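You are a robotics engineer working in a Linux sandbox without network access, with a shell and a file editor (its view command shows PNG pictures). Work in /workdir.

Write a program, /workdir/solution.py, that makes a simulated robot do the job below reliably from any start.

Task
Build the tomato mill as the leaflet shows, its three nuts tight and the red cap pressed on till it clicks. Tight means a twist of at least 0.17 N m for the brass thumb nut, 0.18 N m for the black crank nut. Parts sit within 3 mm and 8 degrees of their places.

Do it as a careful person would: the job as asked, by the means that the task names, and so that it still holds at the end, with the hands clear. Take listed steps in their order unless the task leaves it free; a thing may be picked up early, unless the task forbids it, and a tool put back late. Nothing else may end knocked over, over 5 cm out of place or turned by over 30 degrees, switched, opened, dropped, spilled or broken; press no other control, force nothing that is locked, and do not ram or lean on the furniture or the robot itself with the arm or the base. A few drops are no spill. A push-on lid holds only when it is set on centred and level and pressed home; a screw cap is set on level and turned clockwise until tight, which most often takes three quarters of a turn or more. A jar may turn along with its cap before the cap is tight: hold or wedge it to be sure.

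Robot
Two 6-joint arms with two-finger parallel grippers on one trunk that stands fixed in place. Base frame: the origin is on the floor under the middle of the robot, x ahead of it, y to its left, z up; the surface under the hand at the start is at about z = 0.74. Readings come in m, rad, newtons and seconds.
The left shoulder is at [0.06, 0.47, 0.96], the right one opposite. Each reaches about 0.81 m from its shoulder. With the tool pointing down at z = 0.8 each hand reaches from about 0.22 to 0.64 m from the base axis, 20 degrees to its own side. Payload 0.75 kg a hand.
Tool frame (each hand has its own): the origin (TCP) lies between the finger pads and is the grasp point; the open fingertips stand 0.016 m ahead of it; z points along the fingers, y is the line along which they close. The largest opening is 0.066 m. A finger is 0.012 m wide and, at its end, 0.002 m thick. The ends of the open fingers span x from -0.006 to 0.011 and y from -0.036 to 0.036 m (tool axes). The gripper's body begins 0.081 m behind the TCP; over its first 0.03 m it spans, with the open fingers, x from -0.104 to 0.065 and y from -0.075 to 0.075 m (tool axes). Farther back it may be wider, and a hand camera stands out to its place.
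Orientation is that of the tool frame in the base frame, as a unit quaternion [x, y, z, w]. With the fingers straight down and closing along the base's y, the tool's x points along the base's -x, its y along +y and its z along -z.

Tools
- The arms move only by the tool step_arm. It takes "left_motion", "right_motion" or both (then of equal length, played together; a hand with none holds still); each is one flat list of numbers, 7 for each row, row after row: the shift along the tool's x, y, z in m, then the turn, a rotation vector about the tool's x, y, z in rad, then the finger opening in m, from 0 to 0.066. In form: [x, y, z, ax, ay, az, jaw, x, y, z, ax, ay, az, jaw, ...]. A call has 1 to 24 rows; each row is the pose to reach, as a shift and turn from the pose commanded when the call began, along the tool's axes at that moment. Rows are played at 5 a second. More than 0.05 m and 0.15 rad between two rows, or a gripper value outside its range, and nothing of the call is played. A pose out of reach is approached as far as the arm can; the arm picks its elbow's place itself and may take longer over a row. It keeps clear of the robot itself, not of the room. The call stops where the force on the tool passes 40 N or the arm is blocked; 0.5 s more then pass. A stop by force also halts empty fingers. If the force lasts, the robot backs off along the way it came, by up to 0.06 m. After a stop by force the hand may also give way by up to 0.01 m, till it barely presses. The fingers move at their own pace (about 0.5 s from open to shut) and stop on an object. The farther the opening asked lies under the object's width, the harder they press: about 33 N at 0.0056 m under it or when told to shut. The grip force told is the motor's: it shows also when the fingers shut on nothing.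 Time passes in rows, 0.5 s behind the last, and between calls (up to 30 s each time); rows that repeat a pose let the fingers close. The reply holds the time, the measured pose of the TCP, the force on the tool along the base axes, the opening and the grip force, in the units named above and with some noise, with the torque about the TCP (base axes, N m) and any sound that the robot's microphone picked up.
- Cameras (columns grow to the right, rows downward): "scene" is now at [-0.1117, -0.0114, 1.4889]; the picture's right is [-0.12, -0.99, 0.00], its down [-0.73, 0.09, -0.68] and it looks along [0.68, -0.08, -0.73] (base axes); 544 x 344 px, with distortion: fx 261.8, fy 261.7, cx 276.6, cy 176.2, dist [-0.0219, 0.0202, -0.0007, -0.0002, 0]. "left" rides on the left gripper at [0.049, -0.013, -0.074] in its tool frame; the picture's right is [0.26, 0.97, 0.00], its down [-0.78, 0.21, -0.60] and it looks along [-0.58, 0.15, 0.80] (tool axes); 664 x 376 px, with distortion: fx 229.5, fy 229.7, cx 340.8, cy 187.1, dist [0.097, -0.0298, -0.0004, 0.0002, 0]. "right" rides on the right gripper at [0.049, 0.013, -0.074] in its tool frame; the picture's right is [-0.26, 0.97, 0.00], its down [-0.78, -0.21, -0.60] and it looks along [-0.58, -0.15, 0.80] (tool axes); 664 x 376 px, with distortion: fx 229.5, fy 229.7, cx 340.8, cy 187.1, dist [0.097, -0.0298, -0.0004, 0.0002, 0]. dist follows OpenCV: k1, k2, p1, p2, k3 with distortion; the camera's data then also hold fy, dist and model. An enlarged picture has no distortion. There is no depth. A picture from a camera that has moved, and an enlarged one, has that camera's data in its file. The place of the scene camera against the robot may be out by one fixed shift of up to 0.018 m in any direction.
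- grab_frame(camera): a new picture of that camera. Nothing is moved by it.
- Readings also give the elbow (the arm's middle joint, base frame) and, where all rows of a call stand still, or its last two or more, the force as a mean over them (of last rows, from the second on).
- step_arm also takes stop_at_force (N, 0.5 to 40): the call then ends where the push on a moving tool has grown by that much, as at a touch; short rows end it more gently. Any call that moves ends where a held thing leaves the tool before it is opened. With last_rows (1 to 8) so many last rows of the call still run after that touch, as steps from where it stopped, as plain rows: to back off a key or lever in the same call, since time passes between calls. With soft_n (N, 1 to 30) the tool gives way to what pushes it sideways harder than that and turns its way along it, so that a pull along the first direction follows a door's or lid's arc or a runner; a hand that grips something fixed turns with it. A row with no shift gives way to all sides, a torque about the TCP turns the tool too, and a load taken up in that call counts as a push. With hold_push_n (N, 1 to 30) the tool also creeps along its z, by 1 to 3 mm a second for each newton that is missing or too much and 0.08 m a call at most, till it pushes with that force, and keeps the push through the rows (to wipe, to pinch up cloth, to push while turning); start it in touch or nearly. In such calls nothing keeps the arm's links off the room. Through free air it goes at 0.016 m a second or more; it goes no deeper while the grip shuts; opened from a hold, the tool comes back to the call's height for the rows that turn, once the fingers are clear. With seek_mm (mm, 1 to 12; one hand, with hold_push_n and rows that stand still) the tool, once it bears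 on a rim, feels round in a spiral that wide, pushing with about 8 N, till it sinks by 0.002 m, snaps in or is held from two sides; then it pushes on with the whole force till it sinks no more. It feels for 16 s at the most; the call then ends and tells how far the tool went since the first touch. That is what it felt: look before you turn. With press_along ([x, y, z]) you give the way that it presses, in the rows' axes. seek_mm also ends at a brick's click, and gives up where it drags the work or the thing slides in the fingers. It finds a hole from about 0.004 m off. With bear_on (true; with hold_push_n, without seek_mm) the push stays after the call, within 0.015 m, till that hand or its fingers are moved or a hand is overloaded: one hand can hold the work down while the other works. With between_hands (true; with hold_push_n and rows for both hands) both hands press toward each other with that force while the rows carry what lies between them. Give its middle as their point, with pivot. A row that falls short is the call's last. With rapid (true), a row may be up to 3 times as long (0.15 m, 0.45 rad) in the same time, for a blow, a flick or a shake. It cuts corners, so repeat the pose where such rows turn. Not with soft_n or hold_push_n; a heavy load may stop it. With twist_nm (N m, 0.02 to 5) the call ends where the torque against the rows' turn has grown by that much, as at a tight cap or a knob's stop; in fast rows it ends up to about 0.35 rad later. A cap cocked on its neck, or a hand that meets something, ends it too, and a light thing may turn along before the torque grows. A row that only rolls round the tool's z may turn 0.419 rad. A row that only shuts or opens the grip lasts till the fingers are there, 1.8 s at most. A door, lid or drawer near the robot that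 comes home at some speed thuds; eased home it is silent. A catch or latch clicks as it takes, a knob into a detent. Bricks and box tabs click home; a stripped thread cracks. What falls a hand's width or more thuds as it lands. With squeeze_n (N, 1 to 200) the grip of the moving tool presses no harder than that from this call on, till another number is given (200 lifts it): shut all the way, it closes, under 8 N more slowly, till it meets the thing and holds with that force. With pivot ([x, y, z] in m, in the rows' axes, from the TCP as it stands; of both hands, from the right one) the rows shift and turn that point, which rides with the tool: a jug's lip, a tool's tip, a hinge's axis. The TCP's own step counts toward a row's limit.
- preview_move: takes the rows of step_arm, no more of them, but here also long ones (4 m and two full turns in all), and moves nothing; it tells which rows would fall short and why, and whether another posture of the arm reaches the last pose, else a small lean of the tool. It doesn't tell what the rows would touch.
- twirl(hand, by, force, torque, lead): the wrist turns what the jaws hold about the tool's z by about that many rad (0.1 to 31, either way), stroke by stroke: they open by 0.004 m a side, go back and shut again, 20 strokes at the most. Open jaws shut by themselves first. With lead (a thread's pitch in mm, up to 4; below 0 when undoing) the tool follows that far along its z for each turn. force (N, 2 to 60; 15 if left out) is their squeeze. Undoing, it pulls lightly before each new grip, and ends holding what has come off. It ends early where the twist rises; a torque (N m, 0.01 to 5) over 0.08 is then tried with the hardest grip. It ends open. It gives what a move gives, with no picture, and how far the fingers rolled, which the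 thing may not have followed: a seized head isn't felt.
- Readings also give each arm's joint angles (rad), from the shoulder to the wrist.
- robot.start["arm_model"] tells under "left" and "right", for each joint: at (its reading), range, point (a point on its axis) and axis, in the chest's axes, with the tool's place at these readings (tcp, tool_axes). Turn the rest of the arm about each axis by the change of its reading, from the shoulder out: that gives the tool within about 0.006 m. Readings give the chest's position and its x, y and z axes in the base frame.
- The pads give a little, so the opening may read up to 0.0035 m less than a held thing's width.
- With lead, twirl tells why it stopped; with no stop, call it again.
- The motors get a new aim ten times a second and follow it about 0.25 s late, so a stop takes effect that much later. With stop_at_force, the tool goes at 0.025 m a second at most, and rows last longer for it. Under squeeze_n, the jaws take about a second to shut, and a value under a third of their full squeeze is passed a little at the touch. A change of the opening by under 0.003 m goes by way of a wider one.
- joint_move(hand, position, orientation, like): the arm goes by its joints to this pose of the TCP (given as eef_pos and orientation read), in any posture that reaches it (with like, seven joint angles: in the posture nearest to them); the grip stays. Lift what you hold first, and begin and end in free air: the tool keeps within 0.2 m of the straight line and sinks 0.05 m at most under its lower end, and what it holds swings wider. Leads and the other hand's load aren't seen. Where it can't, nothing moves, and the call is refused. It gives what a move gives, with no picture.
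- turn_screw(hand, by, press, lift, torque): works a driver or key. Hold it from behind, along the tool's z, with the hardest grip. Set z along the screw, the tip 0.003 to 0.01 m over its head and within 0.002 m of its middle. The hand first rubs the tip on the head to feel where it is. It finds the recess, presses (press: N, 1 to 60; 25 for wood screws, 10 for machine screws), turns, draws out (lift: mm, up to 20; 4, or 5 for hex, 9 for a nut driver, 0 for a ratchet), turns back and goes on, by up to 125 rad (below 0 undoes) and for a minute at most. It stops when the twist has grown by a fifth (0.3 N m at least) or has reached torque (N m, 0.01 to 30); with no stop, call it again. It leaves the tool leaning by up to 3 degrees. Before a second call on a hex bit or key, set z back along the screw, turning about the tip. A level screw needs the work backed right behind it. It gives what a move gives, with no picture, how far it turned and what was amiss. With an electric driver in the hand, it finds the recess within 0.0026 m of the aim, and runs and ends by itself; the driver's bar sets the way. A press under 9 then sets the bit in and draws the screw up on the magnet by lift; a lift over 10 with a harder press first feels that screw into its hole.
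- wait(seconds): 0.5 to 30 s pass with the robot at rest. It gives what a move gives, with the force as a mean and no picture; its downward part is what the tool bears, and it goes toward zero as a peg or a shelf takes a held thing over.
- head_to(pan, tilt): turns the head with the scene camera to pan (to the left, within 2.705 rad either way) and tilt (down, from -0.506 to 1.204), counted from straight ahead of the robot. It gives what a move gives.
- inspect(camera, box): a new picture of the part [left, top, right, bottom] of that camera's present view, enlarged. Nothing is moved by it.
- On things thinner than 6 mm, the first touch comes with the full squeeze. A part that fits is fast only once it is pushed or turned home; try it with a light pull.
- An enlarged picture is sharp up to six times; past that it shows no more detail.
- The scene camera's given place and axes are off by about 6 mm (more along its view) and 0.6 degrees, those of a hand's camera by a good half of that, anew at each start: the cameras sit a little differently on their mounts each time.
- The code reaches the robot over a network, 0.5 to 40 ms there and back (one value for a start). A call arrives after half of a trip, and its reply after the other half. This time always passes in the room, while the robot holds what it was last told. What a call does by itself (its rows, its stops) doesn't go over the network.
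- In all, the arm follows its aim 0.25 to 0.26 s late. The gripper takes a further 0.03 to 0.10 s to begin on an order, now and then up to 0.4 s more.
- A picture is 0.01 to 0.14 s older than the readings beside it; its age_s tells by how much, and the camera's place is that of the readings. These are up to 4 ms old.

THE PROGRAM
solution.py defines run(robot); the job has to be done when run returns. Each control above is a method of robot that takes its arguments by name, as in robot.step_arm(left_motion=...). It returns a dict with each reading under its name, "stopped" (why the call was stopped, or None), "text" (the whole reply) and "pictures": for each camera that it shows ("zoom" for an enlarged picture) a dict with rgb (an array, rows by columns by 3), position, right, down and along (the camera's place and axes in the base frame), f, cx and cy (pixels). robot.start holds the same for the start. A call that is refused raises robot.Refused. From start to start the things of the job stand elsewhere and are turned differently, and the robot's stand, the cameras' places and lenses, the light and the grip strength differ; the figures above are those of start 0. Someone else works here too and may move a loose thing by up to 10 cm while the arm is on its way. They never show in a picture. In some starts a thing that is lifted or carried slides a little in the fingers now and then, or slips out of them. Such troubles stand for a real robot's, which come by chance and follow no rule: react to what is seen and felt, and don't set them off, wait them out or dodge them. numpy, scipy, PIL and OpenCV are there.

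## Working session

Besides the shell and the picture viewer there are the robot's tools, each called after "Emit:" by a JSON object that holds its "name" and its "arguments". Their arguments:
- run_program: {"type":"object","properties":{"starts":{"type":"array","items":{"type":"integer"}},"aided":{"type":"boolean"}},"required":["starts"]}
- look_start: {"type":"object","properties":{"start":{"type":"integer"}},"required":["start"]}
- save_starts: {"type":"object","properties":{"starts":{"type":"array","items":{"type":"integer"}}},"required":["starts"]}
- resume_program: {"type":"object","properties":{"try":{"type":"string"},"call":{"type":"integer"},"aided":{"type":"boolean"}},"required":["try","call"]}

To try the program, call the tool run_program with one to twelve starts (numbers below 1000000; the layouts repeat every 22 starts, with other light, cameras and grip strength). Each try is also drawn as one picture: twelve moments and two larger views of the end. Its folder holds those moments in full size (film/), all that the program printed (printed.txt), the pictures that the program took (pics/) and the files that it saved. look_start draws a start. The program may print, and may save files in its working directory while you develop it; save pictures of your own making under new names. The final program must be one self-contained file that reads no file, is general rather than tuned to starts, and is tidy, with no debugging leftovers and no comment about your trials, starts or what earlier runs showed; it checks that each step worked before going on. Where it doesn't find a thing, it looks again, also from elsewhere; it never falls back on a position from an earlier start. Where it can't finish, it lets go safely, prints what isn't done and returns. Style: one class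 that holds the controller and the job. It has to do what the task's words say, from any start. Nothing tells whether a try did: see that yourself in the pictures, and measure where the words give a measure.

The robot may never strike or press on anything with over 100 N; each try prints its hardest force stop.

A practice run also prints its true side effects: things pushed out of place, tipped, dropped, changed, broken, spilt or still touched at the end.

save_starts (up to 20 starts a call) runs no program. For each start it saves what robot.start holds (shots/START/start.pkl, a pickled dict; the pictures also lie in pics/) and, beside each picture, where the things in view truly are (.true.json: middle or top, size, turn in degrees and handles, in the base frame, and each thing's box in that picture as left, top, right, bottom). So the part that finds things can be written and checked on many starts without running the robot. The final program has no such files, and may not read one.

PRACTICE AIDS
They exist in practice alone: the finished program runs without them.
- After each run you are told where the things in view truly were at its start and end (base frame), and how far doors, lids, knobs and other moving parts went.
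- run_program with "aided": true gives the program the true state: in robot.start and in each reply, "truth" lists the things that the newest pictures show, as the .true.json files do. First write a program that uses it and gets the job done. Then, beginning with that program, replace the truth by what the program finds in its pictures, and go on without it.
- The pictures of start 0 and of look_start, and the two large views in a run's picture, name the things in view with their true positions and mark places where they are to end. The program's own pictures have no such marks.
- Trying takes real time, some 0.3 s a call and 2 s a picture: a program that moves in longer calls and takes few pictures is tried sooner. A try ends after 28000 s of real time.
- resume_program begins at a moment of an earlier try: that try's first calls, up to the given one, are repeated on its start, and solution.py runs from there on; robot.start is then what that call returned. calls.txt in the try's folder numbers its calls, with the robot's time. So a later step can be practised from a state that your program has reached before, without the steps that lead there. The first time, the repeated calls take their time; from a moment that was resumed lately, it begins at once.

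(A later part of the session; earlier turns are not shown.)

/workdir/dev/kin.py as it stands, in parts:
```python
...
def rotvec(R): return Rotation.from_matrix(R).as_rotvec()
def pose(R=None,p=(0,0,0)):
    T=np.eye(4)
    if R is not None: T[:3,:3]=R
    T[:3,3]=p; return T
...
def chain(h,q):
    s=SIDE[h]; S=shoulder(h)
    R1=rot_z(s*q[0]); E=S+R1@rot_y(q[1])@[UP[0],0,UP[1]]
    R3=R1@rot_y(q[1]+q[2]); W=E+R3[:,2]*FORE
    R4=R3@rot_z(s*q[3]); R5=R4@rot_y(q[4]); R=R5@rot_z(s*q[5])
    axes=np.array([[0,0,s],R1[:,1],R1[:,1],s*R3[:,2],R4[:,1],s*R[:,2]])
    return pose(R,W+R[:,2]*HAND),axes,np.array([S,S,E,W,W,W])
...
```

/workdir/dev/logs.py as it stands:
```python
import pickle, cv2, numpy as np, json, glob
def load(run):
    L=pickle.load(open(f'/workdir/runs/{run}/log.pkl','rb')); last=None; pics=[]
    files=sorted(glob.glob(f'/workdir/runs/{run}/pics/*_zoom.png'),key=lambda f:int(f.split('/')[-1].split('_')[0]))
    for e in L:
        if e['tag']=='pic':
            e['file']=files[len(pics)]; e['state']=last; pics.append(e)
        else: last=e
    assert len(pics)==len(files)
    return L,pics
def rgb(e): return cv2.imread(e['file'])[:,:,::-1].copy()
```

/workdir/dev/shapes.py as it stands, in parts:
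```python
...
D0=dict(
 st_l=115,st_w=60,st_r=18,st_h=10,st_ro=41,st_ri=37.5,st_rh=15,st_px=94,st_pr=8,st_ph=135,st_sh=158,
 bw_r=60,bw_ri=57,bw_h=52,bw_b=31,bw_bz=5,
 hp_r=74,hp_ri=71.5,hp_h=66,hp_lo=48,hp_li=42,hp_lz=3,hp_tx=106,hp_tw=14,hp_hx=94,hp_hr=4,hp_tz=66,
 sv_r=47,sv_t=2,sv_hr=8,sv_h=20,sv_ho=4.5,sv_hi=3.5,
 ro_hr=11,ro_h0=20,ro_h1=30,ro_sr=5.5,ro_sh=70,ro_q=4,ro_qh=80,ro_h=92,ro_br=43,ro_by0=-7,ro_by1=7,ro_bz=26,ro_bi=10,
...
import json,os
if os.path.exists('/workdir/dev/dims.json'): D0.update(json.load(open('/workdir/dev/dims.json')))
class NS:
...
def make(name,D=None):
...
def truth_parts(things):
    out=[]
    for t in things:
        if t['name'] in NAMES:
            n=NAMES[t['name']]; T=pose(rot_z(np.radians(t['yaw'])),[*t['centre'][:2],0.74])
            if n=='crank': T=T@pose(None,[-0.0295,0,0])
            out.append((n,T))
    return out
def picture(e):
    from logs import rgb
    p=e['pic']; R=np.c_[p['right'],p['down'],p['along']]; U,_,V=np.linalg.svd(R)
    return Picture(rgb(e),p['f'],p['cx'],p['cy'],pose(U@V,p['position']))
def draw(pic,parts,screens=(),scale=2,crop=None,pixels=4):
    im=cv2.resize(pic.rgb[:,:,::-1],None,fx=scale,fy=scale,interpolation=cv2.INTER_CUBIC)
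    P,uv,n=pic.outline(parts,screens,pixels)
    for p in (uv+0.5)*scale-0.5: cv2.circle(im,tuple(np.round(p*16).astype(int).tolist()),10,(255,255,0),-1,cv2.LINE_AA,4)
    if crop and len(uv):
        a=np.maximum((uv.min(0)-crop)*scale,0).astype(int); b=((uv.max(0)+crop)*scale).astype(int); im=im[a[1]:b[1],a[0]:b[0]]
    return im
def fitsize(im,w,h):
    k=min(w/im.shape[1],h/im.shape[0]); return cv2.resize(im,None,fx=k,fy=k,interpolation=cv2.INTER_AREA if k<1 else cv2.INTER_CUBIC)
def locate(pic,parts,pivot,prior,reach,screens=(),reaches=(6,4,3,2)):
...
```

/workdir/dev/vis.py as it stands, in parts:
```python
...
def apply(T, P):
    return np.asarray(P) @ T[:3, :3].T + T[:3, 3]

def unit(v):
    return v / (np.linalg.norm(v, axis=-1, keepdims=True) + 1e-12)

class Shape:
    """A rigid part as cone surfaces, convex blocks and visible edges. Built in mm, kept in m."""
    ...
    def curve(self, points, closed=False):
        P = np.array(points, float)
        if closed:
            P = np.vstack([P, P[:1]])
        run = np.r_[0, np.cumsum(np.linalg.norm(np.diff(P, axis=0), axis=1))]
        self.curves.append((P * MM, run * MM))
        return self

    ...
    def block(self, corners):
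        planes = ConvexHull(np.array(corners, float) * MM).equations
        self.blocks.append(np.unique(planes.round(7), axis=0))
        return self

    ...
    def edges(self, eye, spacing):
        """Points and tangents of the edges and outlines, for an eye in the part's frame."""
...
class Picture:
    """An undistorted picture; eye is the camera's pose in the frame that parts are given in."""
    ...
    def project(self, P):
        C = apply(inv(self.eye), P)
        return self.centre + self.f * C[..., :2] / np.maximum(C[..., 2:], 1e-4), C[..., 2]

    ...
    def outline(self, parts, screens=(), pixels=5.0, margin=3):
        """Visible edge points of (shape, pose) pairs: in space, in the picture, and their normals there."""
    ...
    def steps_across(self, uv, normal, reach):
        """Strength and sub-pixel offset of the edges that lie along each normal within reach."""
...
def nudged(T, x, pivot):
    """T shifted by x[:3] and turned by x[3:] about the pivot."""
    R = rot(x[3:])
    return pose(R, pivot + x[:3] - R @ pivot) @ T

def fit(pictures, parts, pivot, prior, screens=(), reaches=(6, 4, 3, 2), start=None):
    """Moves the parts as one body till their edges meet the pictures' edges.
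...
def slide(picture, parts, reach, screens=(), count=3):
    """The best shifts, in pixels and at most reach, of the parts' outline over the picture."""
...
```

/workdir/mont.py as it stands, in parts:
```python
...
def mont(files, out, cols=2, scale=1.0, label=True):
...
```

```bash
cd /workdir && cat >> dev/shapes.py <<'EOF'
for k,v in dict(f_xa=-1,f_xb=9,f_t=1.5,f_xc=-12,f_xd=21,f_o=20,f_y=0,f_yb=0).items(): D0.setdefault(k,v)
def fingers(opening,D=None):
    d=NS(D or D0); s=Shape(); o=opening*500
    for g in(1,-1):
        f=lambda L:[(x,g*(o+y),z) for x,y,z in L]
        tip=[(d.f_xa,d.f_y,16),(d.f_xb,d.f_y,16),(d.f_xb,d.f_y+d.f_t,16),(d.f_xa,d.f_y+d.f_t,16)]
        base=[(d.f_xc,d.f_yb,-44),(d.f_xd,d.f_yb,-44),(d.f_xd,d.f_o,-44),(d.f_xc,d.f_o,-44)]
        tip,base=np.array(tip),np.array(base)
        s.block(f(np.vstack([tip,tip+(base-tip)*1.4])))
        s.block(f([(x,y,z) for x,z in[(21,-48),(28,-57),(30,-62),(29,-69),(20,-73)] for y in(0,30)]))
        s.curve(f([tip[0]+(base[0]-tip[0])*0.9,tip[0],tip[1],tip[2],tip[2]+(base[2]-tip[2])*0.7]))
    return s
def mount(h):
    s=SIDE[h]; along=unit(np.array([-0.5770,-0.1528*s,0.8023])); right=unit(np.array([-0.2558*s,0.9667,0])); right=unit(right-along*(right@along))
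    return pose(np.c_[right,np.cross(along,right),along],[0.0485,0.01285*s,-0.0734])
def start_picture(p):
    K=np.array([[p['f'],0,p['cx']],[0,p['fy'],p['cy']],[0,0,1]]); K2=K.copy(); K2[0,0]=K2[1,1]=p['f']*1.06
    R=np.c_[p['right'],p['down'],p['along']]; U,_,V=np.linalg.svd(R)
    return Picture(cv2.undistort(p['rgb'],K,np.array(p['dist']),None,K2),K2[0,0],p['cx'],p['cy'],pose(U@V,p['position']))
EOF
cat > dev/ba.py <<'EOF'
from shapes import *
def allpts(pic,parts,spacing):
    out=[];tt=[]
    for (s,T),sp in zip(parts,spacing):
        P,t=s.edges(apply(inv(T),pic.eye[:3,3]),sp); out.append(apply(T,P))
    return np.vstack(out)
def bundle(views,keys,iters=4,sig=3.0,width=(3,2,1.5,1,1,1,1,1),D=None):
    """views: dict(pics=[(pic,build,screens)],x,pivot,prior)"""
    D=dict(D or D0); Dini=dict(D)
    for it in range(iters):
        H=np.eye(len(keys))/sig**2; g=-np.array([D[k]-Dini[k] for k in keys])/sig**2; shares=[]
        for v in views:
            A=[];B=[];r=[];w=[]
            for pic,build,screens in v['pics']:
                mv=lambda D:[(s,nudged(T,v['x'],v['pivot'])) for s,T in build(D)]
                parts=mv(D)
                sp=[5.0*max(min(np.linalg.norm(c[0][0]-apply(inv(T),pic.eye[:3,3])) for c in s.curves),0.05)/pic.f for s,T in parts]
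                P,uv,n=pic.outline(parts,screens)
                if len(P)<5: continue
                Pall=allpts(pic,parts,sp)
                from scipy.spatial import cKDTree
                idx=cKDTree(Pall).query(P)[1]
                C=apply(inv(pic.eye),P); G=(np.c_[n,-(n*C[:,:2]).sum(1)/C[:,2]]*(pic.f/C[:,2:]))@pic.eye[:3,:3].T
                A.append(np.c_[G,np.cross(P-v['pivot']-v['x'][:3],G)])
                cols=[]
                for k in keys:
                    D2=dict(D); D2[k]+=1e-3; P2=allpts(pic,mv(D2),sp)
                    cols.append(((P2-Pall)[idx]*G).sum(1)/1e-3 if len(P2)==len(Pall) else np.zeros(len(P)))
                B.append(np.array(cols).T)
                wd=width[it]*max(1,pic.f/C[:,2].mean()/2500)
                st,off=pic.steps_across(uv,n,int(3*wd)+2); sc=st*np.exp(-0.5*(off/wd)**2); b=sc.argmax(1); e=np.arange(len(b))
                r.append(off[e,b]); w.append(sc[e,b]/(1+(off[e,b]/wd)**2)/wd**2); shares.append(np.mean((abs(off[e,b])<1.2)&(st[e,b]>0.2)))
            if not A: v['back']=None; continue
            A,B,r,w=np.vstack(A),np.vstack(B),np.concatenate(r),np.concatenate(w)
            S=np.linalg.inv(v['prior']); U=np.linalg.inv(A.T@(A*w[:,None])+S); Wm=A.T@(B*w[:,None]); ga=A.T@(w*r)-S@v['x']
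            H+=B.T@(B*w[:,None])-Wm.T@U@Wm; g+=B.T@(w*r)-Wm.T@U@ga; v['back']=(U,Wm,ga)
        dx=np.linalg.solve(H,g)
        for k,d in zip(keys,dx): D[k]+=d
        for v in views:
            if v['back']: U,Wm,ga=v['back']; st=U@(ga-Wm@dx); v['x']=np.r_[v['x'][:3]+st[:3],rotvec(rot(st[3:])@rot(v['x'][3:]))]
    sd=np.sqrt(np.diag(np.linalg.inv(H)))
    print('share %.2f'%np.mean(shares),' '.join(f'{k}={D[k]:.2f}({s:.2f})' for k,s in zip(keys,sd)))
    return D
def store(D,keys):
    old=json.load(open('/workdir/dev/dims.json')) if os.path.exists('/workdir/dev/dims.json') else {}
    old.update({k:round(float(D[k]),2) for k in keys}); json.dump(old,open('/workdir/dev/dims.json','w')); D0.update(old)
EOF
cat > dev/t2.py <<'EOF'
import sys; sys.path.insert(0,'/workdir/dev'); sys.path.insert(0,'/workdir')
from logs import *; from ba import *; from mont import mont
views=[]
prior=np.diag([.003]*3+[.006]*3)**2
def add(pl,h):
    piv=mount(h)[:3,3]; pic,b,_=pl[0]
    best=None
    for sc,sh in slide(pic,b(D0),40):
        d=pic.eye[:3,:2]@sh*0.09/pic.f
        for dz in(-.005,0,.005):
            x,info,share=fit([pic],b(D0),piv,prior,(),(12,8,6,4,3),np.r_[d+pic.eye[:3,2]*dz,0,0,0])
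            if best is None or share>best[0]: best=(share,x)
    views.append(dict(pics=pl,x=best[1],pivot=piv,prior=prior))
for run in('007_start16','007_start18'):
    L,P=load(run)
    for h in SIDE:
        pl=[]
        for e in P:
            o=e['state']['r'][h+'_opening']
            if e['name']=='jaw' and e['cam']==h and o>0.005:
                pic=picture(e); pic.eye=mount(h); pl.append((pic,lambda D,o=o:[(fingers(o,D),np.eye(4))],()))
        add(pl,h)
for s in range(20):
    st=pickle.load(open(f'/workdir/shots/{s}/start.pkl','rb'))
    for h in SIDE:
        pic=start_picture(st['pictures'][h]); pic.eye=mount(h)
        add([(pic,lambda D,o=st[h+'_opening']:[(fingers(o,D),np.eye(4))],())],h)
keys=[k for k in D0 if k.startswith('f_')]
D=bundle(views,keys,8,width=(4,3,3,2,2,1,1,1)); store(D,keys)
X=np.array([v['x'] for v in views]); print((X.mean(0)*1000).round(1),(X.std(0)*1000).round(1))
mont([draw(p,[(s,nudged(T,v['x'],v['pivot'])) for s,T in b(D)],scale=1.2) for v in views[1:6:2] for p,b,_ in v['pics'][::2]][:4],'/workdir/v/a.png',2)
EOF
python3 dev/t2.py
```

```text
share 0.99 f_xa=-0.99(0.45) f_xb=8.59(0.44) f_t=1.67(0.13) f_xc=-22.48(0.46) f_xd=20.76(0.44) f_o=27.75(0.33) f_y=0.18(0.04) f_yb=5.96(0.08)
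[-0.3  0.3 -0.1  0.9 -0.1  0.3] [3.  2.4 2.9 2.5 2.4 6.5]
```

View /workdir/v/a.png

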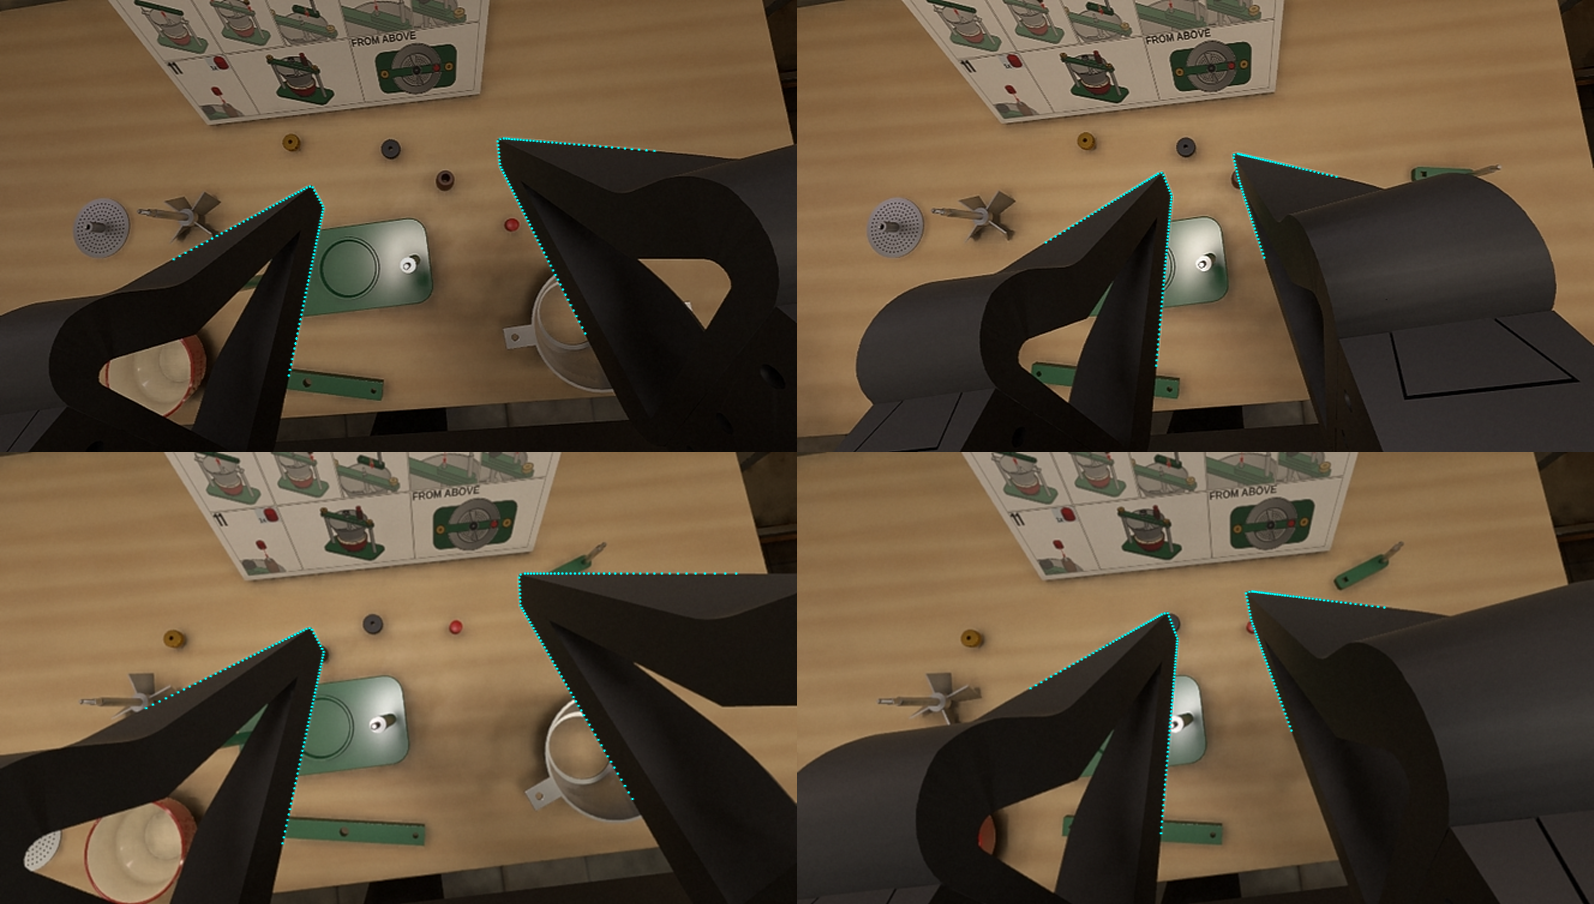

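```bash
cd /workdir && cat > dev/t3.py <<'EOF'
import sys; sys.path.insert(0,'/workdir/dev'); sys.path.insert(0,'/workdir')
from logs import *; from ba import *; from mont import mont
def handeye(pic,h,o):
    keep=pic.eye; pic.eye=mount(h); piv=pic.eye[:3,3].copy(); prior=np.diag([.003]*3+[.005]*3)**2; best=None; b=[(fingers(o),np.eye(4))]
    for sc,sh in slide(pic,b,40):
        d=pic.eye[:3,:2]@sh*0.09/pic.f
        for dz in(-.005,0,.005):
            x,info,share=fit([pic],b,piv,prior,(),(12,8,6,4,3,2),np.r_[d+pic.eye[:3,2]*dz,0,0,0])
            if best is None or share>best[0]: best=(share,x)
    pic.eye=keep
    return inv(nudged(np.eye(4),best[1],piv))@mount(h),best[0]
def solve(run):
    L,P=load(run); out=[]
    truth={}
    for e in P:
        for t in e['truth'] or []: truth.setdefault((t['name'],tuple(t['centre'])),t)
    tp=truth_parts(truth.values())
    tp=[(n,T) for n,T in tp]
    parts=[(make(n),T) for n,T in tp if n not in('rotor',)]
    HE={}
    for h in SIDE:
        c=[handeye(picture(e),h,0.066) for e in P if e['cam']==h and e['name'].split()[0] in('calib','full')][:4]
        X=np.array([a[:3,3] for a,s in c]); HE[h]=max(c,key=lambda a:a[1])[0]; print(run,h,((X.mean(0)-mount(h)[:3,3])*1000).round(1),(X.std(0)*1000).round(2))
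    last=None
    for e in P:
        k=e['name'].split()[0]; pic=picture(e); h=e['cam']
        if k in('calib','wig','full','all'):
            if h!='scene':
                Tr=pic.eye@inv(mount(h)); pic.eye=Tr@HE[h]; scr=[(fingers(0.066),Tr)]
            else: scr=[]
            piv=pic.eye[:3,3]+pic.eye[:3,2]*(0.09 if h!='scene' else 0); prior=np.diag([.01]*3+[.06]*3)**2; best=None
            for sc,sh in slide(pic,parts,50,scr,4):
              for rz in (-0.04,0,0.04):
                w=pic.eye[:3,:3]@np.array([-sh[1],sh[0],0])/pic.f*1.3+rz*pic.eye[:3,2]
                x,info,share=fit([pic],parts,piv,prior,scr,(20,12,8,6,4,3,2),np.r_[0,0,0,w])
                if best is None or share>best[2]: best=(x,info,share)
            C=inv(nudged(np.eye(4),best[0],piv)); last=dict(C=C,share=best[2],info=best[1],eye=C@pic.eye,screen=None if h=='scene' else C@Tr,read=None if h=='scene' else Tr)
        elif h!='scene' and k!='close' or k=='gripper': continue
        out.append(dict(e=e,**last))
    return dict(views=out,tp=tp,HE=HE)
if __name__=='__main__':
    for run in sys.argv[1:]:
        R=solve(run); pickle.dump(R,open(f'/workdir/dev/{run}.pkl','wb'))
        print(np.round([v['share'] for v in R['views'] if v['e']['name'].split()[0] in('calib','full','all')],2))
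EOF
python3 dev/t3.py 006_start0 006_start3 007_start16 > v/o1.txt & python3 dev/t3.py 006_start8 006_start10 007_start18 > v/o2.txt; wait; cat v/o1.txt v/o2.txt
```

```text
006_start0 left [-0.8  0.3  0.5] [0.02 0.04 0.01]
006_start0 right [1.2 3.2 0.3] [0.04 0.03 0.14]
[0.85 0.78 0.77 0.83 0.85 0.82 0.86 0.89 0.85 0.81 0.91 0.82 0.91 0.88
 0.87 0.86 0.78 0.73 0.84 0.81 0.87 0.91 0.84 0.86 0.81 0.88 0.78 0.8
 0.81]
006_start3 left [-0.1  1.8 -1.4] [0.02 0.04 0.03]
006_start3 right [ 3.4 -2.2  1.4] [0.03 0.07 0.04]
[0.85 0.81 0.9  0.86 0.91 0.84 0.84 0.91 0.9  0.86 0.86 0.8  0.86 0.85
 0.78 0.83 0.85 0.91 0.84 0.85 0.87 0.82 0.9  0.84 0.85 0.83 0.89 0.9
 0.88]
007_start16 left [-3.4 -4.1  0.1] [0.05 0.09 0.29]
007_start16 right [ 0.4  2.1 -3.3] [0.02 0.01 0.11]
[0.81 0.64 0.73 0.83 0.88 0.81 0.85 0.6  0.92 0.77 0.77 0.73 0.82 0.88]
006_start8 left [ 3.   0.3 -2.4] [0.   0.04 0.03]
006_start8 right [-1.9  1.9  2.3] [0.04 0.07 0.15]
[0.88 0.94 0.85 0.81 0.84 0.92 0.83 0.88 0.9  0.89 0.91 0.94 0.88 0.86
 0.84 0.86 0.82 0.8  0.83 0.87 0.86 0.86 0.91 0.86 0.88 0.55 0.89 0.88
 0.93]
006_start10 left [ 1.3 -2.5 -0.3] [0.02 0.04 0.07]
006_start10 right [ 2.7  1.5 -2.3] [0.96 1.06 3.29]
[0.83 0.83 0.84 0.86 0.86 0.83 0.88 0.85 0.88 0.84 0.85 0.88 0.8  0.91
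 0.84 0.87 0.87 0.9  0.89 0.91 0.89 0.92 0.88 0.89 0.92 0.86 0.84 0.87
 0.85]
007_start18 left [ 6.6  2.8 -0.4] [0.08 0.07 0.21]
007_start18 right [-6.4 -2.7  4.3] [0.01 0.02 0.08]
[0.84 0.69 0.82 0.8  0.88 0.85 0.77 0.97 0.76 0.73 0.75 0.86 0.82 0.63
 0.68 0.86]
```

```bash
cd /workdir && cat > dev/t4.py <<'EOF'
import sys; sys.path.insert(0,'/workdir/dev'); sys.path.insert(0,'/workdir')
from logs import *; from ba import *
np.set_printoptions(linewidth=200,suppress=True,precision=1)
for run in sys.argv[1:]:
    R=pickle.load(open(f'/workdir/dev/{run}.pkl','rb'))
    for v in R['views']:
        e=v['e']; h=e['cam']
        if e['name'] in('calib','wig') and h=='right':
            D=inv(v['read'])@v['screen']; q=ik(h,v['read'],e['state']['cmd'][h][5])
            dq=np.linalg.solve(jac(h,q),np.r_[v['screen'][:3,3]-v['read'][:3,3],rotvec(v['screen'][:3,:3]@v['read'][:3,:3].T)])
            print(e['name'][:3],np.degrees(q).round(),'tool dp',D[:3,3]*1000,'rot',np.degrees(rotvec(D[:3,:3])),'dq',np.degrees(dq),'%.2f'%v['share'])
EOF
python3 dev/t4.py 006_start0; python3 dev/t4.py 006_start10 | grep cal
```

```text
cal [ 40.  22.  75.   3.  86. -32.] tool dp [-8.4  6.7 -0.7] rot [ 0.7 -4.5  2.3] dq [ 0.5 -2.3  3.3  1.8 -5.2  2.7] 0.86
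wig [ 41.  22.  76.   3.  85. -32.] tool dp [-8.2  7.2 -0.7] rot [ 0.8 -4.5  2.4] dq [ 0.6 -2.4  3.5  1.7 -5.3  2.8] 0.84
wig [ 40.  23.  75.   3.  85. -33.] tool dp [-8.7  6.9 -1. ] rot [ 0.9 -4.5  2.3] dq [ 0.6 -2.3  3.3  1.7 -5.2  2.7] 0.87
wig [ 41.  22.  75.   3.  85. -32.] tool dp [-8.2  6.8 -0.9] rot [ 0.8 -4.4  2.4] dq [ 0.5 -2.4  3.3  1.7 -5.2  2.7] 0.87
wig [ 40.  23.  75.   3.  85. -33.] tool dp [-8.8  7.  -1.2] rot [ 0.9 -4.4  2.4] dq [ 0.6 -2.3  3.2  1.7 -5.2  2.8] 0.86
cal [55. 25. 65. -9. 90. 29.] tool dp [-0.2 14.  -1.7] rot [-3.7 -3.   2.1] dq [ 0.7 -2.   3.   1.7 -5.3  2.9] 0.78
wig [56. 25. 65. -9. 90. 30.] tool dp [-0.5 13.5 -1.9] rot [-3.8 -2.8  2.1] dq [ 0.6 -1.8  2.7  1.9 -5.1  2.9] 0.77
wig [55. 27. 64. -9. 91. 29.] tool dp [ 0.6 13.9 -2.1] rot [-3.7 -3.1  2. ] dq [ 0.8 -2.2  3.4  1.7 -5.5  3. ] 0.79
wig [56. 25. 65. -9. 90. 30.] tool dp [ 0.1 13.5 -2. ] rot [-3.7 -2.9  2.1] dq [ 0.7 -2.   3.   1.8 -5.2  2.9] 0.78
wig [55. 26. 64. -9. 90. 29.] tool dp [-0.  13.8 -2.1] rot [-3.7 -3.   2. ] dq [ 0.7 -2.   3.1  1.7 -5.3  2.9] 0.79
cal [ 32. -26. 143.  38.  30. -34.] tool dp [-6.8  0.6 -7.8] rot [ 1.8 -4.   3.4] dq [ 1.2 -2.9  1.4 -0.9 -3.8  5.5] 0.73
wig [ 31. -26. 144.  39.  29. -35.] tool dp [-6.6  0.1 -7.5] rot [ 1.9 -4.   3.3] dq [ 1.3 -2.9  1.4 -1.1 -3.9  5.6] 0.75
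wig [ 31. -26. 143.  38.  30. -34.] tool dp [-7.   0.6 -8.2] rot [ 1.9 -4.   3.3] dq [ 1.3 -3.   1.4 -1.3 -3.8  5.9] 0.72
wig [ 31. -26. 144.  39.  30. -36.] tool dp [-6.6  0.4 -7.4] rot [ 1.9 -3.9  3.3] dq [ 1.3 -2.9  1.4 -1.2 -3.9  5.8] 0.74
wig [ 31. -26. 143.  38.  30. -35.] tool dp [-6.8  1.  -8.1] rot [ 1.8 -3.9  3.4] dq [ 1.3 -3.   1.4 -1.1 -3.7  5.8] 0.71
cal [51. 22. 67. -1. 77. 78.] tool dp [ 9.9  8.8 -2.9] rot [-4.6  0.2  2.5] dq [ 0.9 -2.2  3.3  0.9 -5.6  3.2] 0.84
cal [54. 23. 69. -2. 80. 28.] tool dp [ 0.5 14.9 -2.3] rot [-3.4 -3.4  2.5] dq [ 1.  -2.1  3.2  1.3 -5.6  3.4] 0.81
cal [ 30.  36.  43.   7. 112. -39.] tool dp [-6.2  4.7  2.1] rot [ 1.4 -4.4  1.7] dq [ 0.2 -4.6  8.   1.6 -7.7  2.1] 0.87
cal [  31.  -11.  121.   25.   25. -144.] tool dp [  3.1  -7.3 -12.9] rot [2.6 3.3 3.2] dq [ 0.8 -3.   2.  -1.8 -3.6  5.6] 0.91
cal [ 34.  -1. 101.   5.  70. -76.] tool dp [-8.9  0.  -3.4] rot [ 3.7 -2.4  2.6] dq [ 0.6 -2.4  2.6  1.5 -4.4  2.7] 0.84
cal [ 34.  36.  54.   0.  93. -88.] tool dp [-6.8 -2.5 -1. ] rot [ 3.8 -1.8  2.1] dq [ 0.1 -2.9  4.9  1.7 -5.7  2.2] 0.86
cal [ 54. -11. 115.  -9.  54.   7.] tool dp [-6.1 13.8 -6. ] rot [-1.9 -4.2  2.9] dq [ 1.6 -1.8  1.5  1.  -3.8  3.7] 0.81
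cal [  36.   17.   82.    4.   77. -107.] tool dp [-7.3 -4.3 -2.6] rot [ 4.3 -0.2  2.6] dq [ 0.4 -2.5  3.3  1.4 -4.9  2.6] 0.88
cal [ 57.  26.  63. -10.  86.  39.] tool dp [ 2.1 13.6 -2.2] rot [-4.2 -2.3  2.2] dq [ 0.7 -2.   3.2  1.7 -5.5  3. ] 0.78
cal [ 29.  -8. 117.  21.  57.  -7.] tool dp [-5.9  5.5 -3.7] rot [-0.9 -4.2  3.2] dq [ 0.4 -1.9  1.6  1.5 -4.   2.7] 0.80
cal [ 49.   4.  93.  -6.  59. 121.] tool dp [13.3  0.3 -6. ] rot [-3.3  3.   2.5] dq [ 1.3 -1.9  2.2  0.4 -4.5  3.5] 0.81
cal [ 41.  17.  75.  -1.  81. -52.] tool dp [-6.1  0.4 -0.9] rot [ 3.2  0.4 -0.7] dq [ 1.7 -0.9  1.3 -2.6 -2.6  1.4] 0.87
cal [ 41.  22.  74.   3.  85. -32.] tool dp [-4.   1.5  1.5] rot [ 3.2 -0.7 -0.6] dq [ 1.4 -1.1  1.9 -2.3 -3.2  1. ] 0.87
cal [55. 25. 66. -9. 90. 29.] tool dp [-1.6  8.4 -2.7] rot [ 1.1 -3.3 -0.1] dq [ 1.9 -0.6  0.9 -2.5 -2.3  1.8] 0.90
cal [ 55.  31.  47.  -3. 108.  69.] tool dp [ 4.9  7.8 -1.8] rot [-1.  -3.1  0.7] dq [ 1.9 -0.2  0.2 -2.5 -1.8  1.8] 0.89
cal [51. 24. 66. -0. 77. 78.] tool dp [ 5.6  7.5 -0.4] rot [-1.4 -2.7 -0.5] dq [ 1.8 -0.2  0.2 -2.8 -2.   1.9] 0.91
cal [  38.   20.   69.    4.   82. -127.] tool dp [-2.6 -4.9  0.4] rot [ 0.3  2.9 -0.3] dq [ 1.6 -1.   1.5 -2.4 -2.6  1.5] 0.89
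cal [ 30.  36.  43.   7. 112. -39.] tool dp [-3.9  2.5  3. ] rot [ 3.3 -0.2  0.9] dq [ 1.4 -2.5  4.5 -2.4 -4.4  1.2] 0.92
cal [ 56.   2.  96.   5.  58. 140.] tool dp [ 9.9 -1.  -0.5] rot [-2.3  0.1 -1.2] dq [ 2.   0.2 -0.6 -3.  -1.3  2.2] 0.88
cal [ 34.   1. 100.   6.  70. -76.] tool dp [-2.6 -2.2  0.1] rot [ 2.3  1.2 -0.9] dq [ 1.3 -0.7  0.9 -2.1 -2.2  1.1] 0.89
cal [ 34.  36.  53.  -0.  93. -89.] tool dp [-3.8 -2.2  1.1] rot [2.1 2.1 0.2] dq [ 1.2 -1.4  2.6 -2.1 -3.2  1.3] 0.92
cal [ 54. -11. 114.  -9.  54.   7.] tool dp [-7.7  5.9 -4.9] rot [ 1.1 -2.3 -1.4] dq [ 2.  -0.4 -0.2 -2.6 -1.2  1.8] 0.86
cal [  36.   17.   82.    4.   77. -106.] tool dp [-3.4 -2.7  0.9] rot [ 1.5  2.6 -0.4] dq [ 1.5 -1.1  1.7 -2.2 -2.9  1.6] 0.84
cal [ 58.  -7. 120.   4.  41. 116.] tool dp [10.   1.5 -0.4] rot [-2.3 -0.4 -1.8] dq [ 2.5 -0.2  0.1 -3.7 -1.9  3.2] 0.87
cal [ 29.  -7. 117.  21.  57.  -7.] tool dp [-0.7  2.1  1.4] rot [ 2.1 -1.7 -1.4] dq [ 1.9 -0.9  0.8 -2.7 -2.5  1.8] 0.85
```

```bash
cd /workdir && cat > dev/t5.py <<'EOF'
import sys; sys.path.insert(0,'/workdir/dev'); sys.path.insert(0,'/workdir')
from logs import *; from ba import *
np.set_printoptions(linewidth=220,suppress=True,precision=1)
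def gravity(h,q):
    T,a,p=chain(h,q); S,E,W=p[1],p[2],p[3]
    ms=[(0.8,(S+E)/2+(E-S)*0.15,1),(0.75,(E+W)/2,3),(0.12,W+T[:3,2]*0.04,4),(0.65,apply(T,[-0.012,0,-0.095]),5)]
    return np.array([sum(np.cross(c-p[j],[0,0,-9.81*m])@a[j] for m,c,k in ms if k>=j) for j in range(6)])
def design(h,q,groups):
    T,a,p=chain(h,q); J=jac(h,q); cols=[]
    tw=lambda w,c:np.r_[np.cross(w,T[:3,3]-c),w]
    for g in groups:
        if g=='q': cols+=list(J.T*0.01745)
        if g=='g': t=gravity(h,q); cols+=[J[:,j]*t[j]*0.01745 for j in(1,2,4)]
        if g=='g4': t=gravity(h,q); cols+=[J[:,j]*t[j]*0.01745 for j in(3,5)]
        if g=='base': cols+=[np.r_[e*.001,0,0,0] for e in np.eye(3)]
        if g=='baser': cols+=[tw(e*0.01745,p[0]) for e in np.eye(3)[:2]]
        if g=='tool': cols+=[np.r_[e*.001,0,0,0] for e in T[:3,:3].T]
        if g=='toolr': cols+=[np.r_[0,0,0,e*.01745] for e in T[:3,:2].T]
        if g=='len': cols+=[np.r_[unit(p[2]-p[1])*.001,0,0,0],np.r_[unit(p[3]-p[2])*.001,0,0,0]]
        if g=='wr': cols+=[np.r_[e*.001,0,0,0] for e in(a[4],np.cross(a[4],T[:3,2]))]+[tw(np.cross(a[4],T[:3,2])*.01745,p[3])]
        if g=='gain': cols+=list(J.T*0.01745*(q-[.7,.2,1.5,0,1.3,0])[:,None])
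    return np.array(cols).T
if __name__=='__main__':
  data=[]
  for run in ['006_start0','006_start3','006_start8','006_start10']:
    R=pickle.load(open(f'/workdir/dev/{run}.pkl','rb'))
    for h in SIDE:
        data.append((h,[(ik(h,v['read'],v['e']['state']['cmd'][h][5]),v['screen']) for v in R['views'] if v['e']['name']=='calib' and v['e']['cam']==h and v['share']>0.7]))
  for groups in (['q'],['q','g'],['q','g','tool','toolr'],['q','g','g4','tool','toolr'],['q','g','tool','toolr','base'],['q','g','tool','toolr','wr'],['q','g','tool','toolr','gain'],['q','g','tool','toolr','len','base','baser','wr']):
    print(groups); 
    for h,D in data:
        W=np.array([1000,1000,1000,200,200,200.]); x=0
        A=np.vstack([design(h,q,groups)*W[:,None] for q,T in D]); x=np.zeros(A.shape[1])
        for it in range(3):
            b=[];A=[]
            for q,T in D:
                F=fk(h,q+x[:6]*0.01745); A.append(design(h,q+x[:6]*0.01745,groups)*W[:,None]); b.append(np.r_[T[:3,3]-F[:3,3],rotvec(T[:3,:3]@F[:3,:3].T)]*W+A[-1][:,:6]@x[:6])
            A=np.vstack(A); b=np.concatenate(b); x=np.linalg.solve(A.T@A+np.eye(len(x))*0.01,A.T@b)
        r=(b-A@x).reshape(-1,6)
        if len(groups) in (2,4) and 'g4' not in groups: print('  ',h[0],'%.2fmm %.2fdeg'%(r[:,:3].std(),np.degrees(r[:,3:].std()/200)),x)
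        else: print('  %.2f/%.2f'%(r[:,:3].std(),np.degrees(r[:,3:].std()/200)),end='')
    print()
EOF
python3 dev/t5.py
```

```text
['q']
  1.10/0.19  2.94/0.25  1.17/0.18  0.89/0.12  1.25/0.16  1.27/0.22  0.93/0.20  1.63/0.21
['q', 'g']
   l 1.10mm 0.19deg [-1.5 -0.4  0.3  4.2 -0.3 -3.  -0.   0.1 -0.3]
   r 1.94mm 0.39deg [ 0.7 -3.3  3.9  1.4 -4.4  2.8  0.2 -0.4 -1.3]
   l 1.13mm 0.18deg [ 0.6  0.4 -1.4 -1.3 -0.1 -0.8 -0.   0.4 -1.3]
   r 0.84mm 0.12deg [-1.1 -1.2  1.2  3.5 -1.1  1.2  0.1 -0.1  0.5]
   l 1.21mm 0.17deg [ 0.3 -0.7 -4.2 -0.2 -1.1  1.2  0.   1.4 -1.9]
   r 1.18mm 0.28deg [ 0.1 -1.6 -4.   1.4 -1.4  4.4  0.1  1.6 -3.1]
   l 0.89mm 0.19deg [-1.1 -0.3  3.6  2.1  0.8  0.1  0.  -1.1  0.7]
   r 1.32mm 0.27deg [ 1.7 -1.   2.7 -2.5 -2.   1.6  0.1 -0.6 -1. ]

['q', 'g', 'tool', 'toolr']
   l 0.90mm 0.17deg [-1.5 -0.8  0.4  4.2 -0.2 -3.   0.   0.2 -0.3 -1.1 -0.1  1.7 -0.1  0. ]
   r 1.72mm 0.34deg [ 0.6 -3.4  2.4  1.3 -4.4  2.7  0.3 -0.  -0.5  1.1  1.8  1.2 -0.2 -0.1]
   l 0.83mm 0.16deg [ 0.6 -0.3 -0.6 -1.4 -0.1 -0.7  0.   0.1 -0.  -1.5 -0.1  3.1  0.1  0.1]
   r 0.79mm 0.12deg [-1.1 -1.4  1.4  3.5 -1.   1.2  0.1 -0.2  0.4 -0.5 -0.   1.  -0.1 -0. ]
   l 1.19mm 0.16deg [ 0.3 -0.6 -4.5 -0.2 -1.2  1.2  0.   1.5 -2.1  0.1 -0.2 -0.4 -0.   0.1]
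   r 0.88mm 0.16deg [ 0.  -1.8 -2.7  1.4 -1.5  4.4  0.1  1.2 -1.8 -0.5  1.3  2.7  0.3 -0.2]
   l 0.62mm 0.18deg [-1.1 -0.4  3.7  2.1  0.9  0.   0.  -1.1  0.7  0.3  1.1  0.7  0.  -0.1]
   r 0.98mm 0.19deg [ 1.7 -1.2  2.8 -2.5 -1.7  1.6  0.1 -0.7  0.3  1.2  1.1  2.3  0.1 -0.2]

['q', 'g', 'g4', 'tool', 'toolr']
  0.89/0.17  1.60/0.36  0.83/0.15  0.78/0.12  1.17/0.16  0.89/0.15  0.62/0.18  0.95/0.19
['q', 'g', 'tool', 'toolr', 'base']
  0.84/0.17  0.78/0.12  0.79/0.16  0.71/0.12  0.68/0.14  0.56/0.11  0.58/0.13  0.61/0.12
['q', 'g', 'tool', 'toolr', 'wr']
  0.87/0.17  1.58/0.23  0.81/0.16  0.73/0.13  0.86/0.12  0.63/0.11  0.61/0.17  0.92/0.18
['q', 'g', 'tool', 'toolr', 'gain']
  0.83/0.17  1.30/0.26  0.82/0.15  0.74/0.12  0.85/0.18  0.63/0.14  0.62/0.18  0.75/0.17
['q', 'g', 'tool', 'toolr', 'len', 'base', 'baser', 'wr']
  0.79/0.16  0.66/0.13  0.73/0.13  0.62/0.12  0.56/0.13  0.52/0.10  0.50/0.13  0.48/0.12
```

```bash
cd /workdir && cat > dev/t6.py <<'EOF'
import sys; sys.path.insert(0,'/workdir/dev'); sys.path.insert(0,'/workdir')
from logs import *; from ba import *; from mont import mont
RUNS=['006_start0','006_start3','006_start8','006_start10','007_start16','007_start18']
PRE=dict(stand='st_',bowl='bw_',hopper='hp_',sieve='sv_',rotor='ro_',bridge='br_',crank='cr_',grip='gr_',brass='bn_',black='kn_',cap='cp_')
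FIX='st_l st_w st_sh hp_h hp_tz sv_r ro_h br_l cr_x0 hp_r'.split()
def views_of(name,minpx=45,most=26):
    V=[]
    for run in RUNS:
        R=pickle.load(open(f'/workdir/dev/{run}.pkl','rb'))
        for v in R['views']:
            e=v['e']
            if e['name']=='wig' or v['share']<0.7: continue
            pic=None
            for n,T in R['tp']:
                if n!=name: continue
                p=e['pic']; C=apply(inv(v['eye']),T[:3,3]); size=np.ptp(np.vstack([c[0] for c in make(n).curves]),axis=0).max()
                uv=np.array([p['cx'],p['cy']])+p['f']*C[:2]/C[2]; px=size*p['f']/C[2]
                if C[2]>0 and px>minpx and 0<uv[0]<(544 if e['cam']=='scene' else 664) and 0<uv[1]<350: V.append((px*(1 if e['cam']=='scene' else 1.5),v,T,R['tp']))
    V.sort(key=lambda a:-a[0]); out=[]
    for px,v,T,tp in V[:most]:
        pic=picture(v['e']); pic.eye=v['eye']
        scr=[(make(n),U) for n,U in tp if U is not T and n in('stand','hopper','bowl')]+([(fingers(0.066),v['screen'])] if v['screen'] is not None else [])
        b=lambda D,T=T:[(make(name,D),T)]; piv=T[:3,3]+[0,0,0.01]
        if len(pic.outline(b(D0),scr)[0])<20: continue
        prior=np.diag([.003,.003,.001,.003,.003,.03])**2
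        r=locate(pic,b(D0),piv,prior,int(0.003*pic.f/pic.project(piv)[1])+2,scr)
        if r and r[2]>0.3: out.append(dict(pics=[(pic,b,scr)],x=r[0],pivot=piv,prior=prior))
    return out
if __name__=='__main__':
  ims=[]
  for name in sys.argv[1:]:
    keys=[k for k in D0 if k.startswith(PRE[name]) and k not in FIX]
    V=views_of(name); print(name,len(V),end=' ')
    D=bundle(V,keys,7,width=(4,3,2,2,1.5,1,1)); store(D,keys)
    for v in V[0:6:3]:
        p,b,scr=v['pics'][0]; ims.append(fitsize(draw(p,[(s,nudged(T,v['x'],v['pivot'])) for s,T in b(D)],scr,scale=2,crop=15),480,340))
  mont(ims,f'/workdir/v/d_{sys.argv[1]}.png',4)
EOF
python3 - <<'EOF'
import json
d=json.load(open('/workdir/dev/dims.json')); d.update(ro_by0=-12,ro_by1=0,ro_bz=28,ro_h1=33,ro_h0=22,ro_bi=11,cr_x0=-12,cr_x1=67,cr_px=58)
json.dump(d,open('/workdir/dev/dims.json','w'))
EOF
sed -i 's/pose(None,\[-0.0295,0,0\])/pose(None,[-0.0275,0,0])/' dev/shapes.py
python3 dev/t6.py stand bowl hopper sieve rotor bridge crank grip brass black cap
```

```text
stand 25 share 0.87 st_r=24.83(0.18) st_h=11.62(0.14) st_ro=41.36(0.03) st_ri=37.94(0.03) st_rh=14.13(0.15) st_px=94.63(0.04) st_pr=7.45(0.02) st_ph=134.46(0.11)
bowl 25 share 0.93 bw_r=61.00(0.07) bw_ri=57.57(0.07) bw_h=50.52(0.47) bw_b=32.13(0.06) bw_bz=2.77(0.53)
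hopper 24 share 0.90 hp_ri=70.58(0.03) hp_lo=48.22(0.07) hp_li=41.98(0.05) hp_lz=2.69(0.15) hp_tx=106.41(0.09) hp_tw=11.93(0.05) hp_hx=94.47(0.11) hp_hr=3.73(0.07)
sieve 17 share 0.91 sv_t=1.45(0.36) sv_hr=7.99(0.04) sv_h=19.45(0.38) sv_ho=4.16(0.09) sv_hi=3.50(3.00)
rotor 25 share 0.53 ro_hr=12.16(0.04) ro_h0=22.00(3.00) ro_h1=32.94(0.22) ro_sr=5.33(0.02) ro_sh=70.63(0.17) ro_q=3.45(0.03) ro_qh=79.37(0.16) ro_br=42.52(0.16) ro_by0=-9.98(0.90) ro_by1=0.55(0.13) ro_bz=27.48(0.23) ro_bi=11.00(3.00)
bridge 26 share 0.97 br_w=11.96(0.02) br_h=9.63(0.08) br_hx=94.17(0.09) br_hr=3.49(0.06) br_c=6.07(0.06)
crank 23 share 0.93 cr_x1=68.00(0.11) cr_w=10.06(0.02) cr_r=7.58(0.15) cr_h=8.82(0.05) cr_q=3.81(0.04) cr_px=58.29(0.08) cr_pr=4.43(0.02) cr_ph=45.63(0.13) cr_tr=3.09(0.05) cr_th=54.89(0.13)
grip 16 share 0.97 gr_r=12.72(0.07) gr_e=9.95(0.03) gr_h=36.02(0.11) gr_i=5.84(0.05) gr_m=12.40(0.06)
brass 5 share 0.80 bn_r=12.43(0.07) bn_t=11.68(0.07) bn_h=11.31(0.90) bn_i=3.06(0.08) bn_z0=2.86(0.94) bn_z1=12.00(3.00)
black 4 share 0.75 kn_r=13.73(0.12) kn_t=13.52(0.10) kn_h=13.30(0.89) kn_i=3.01(0.15) kn_z0=3.96(0.93) kn_z1=13.00(3.00)
cap 3 share 0.88 cp_r=8.67(0.06) cp_h=14.00(3.00) cp_t=8.00(3.00) cp_z=12.85(0.20)
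```

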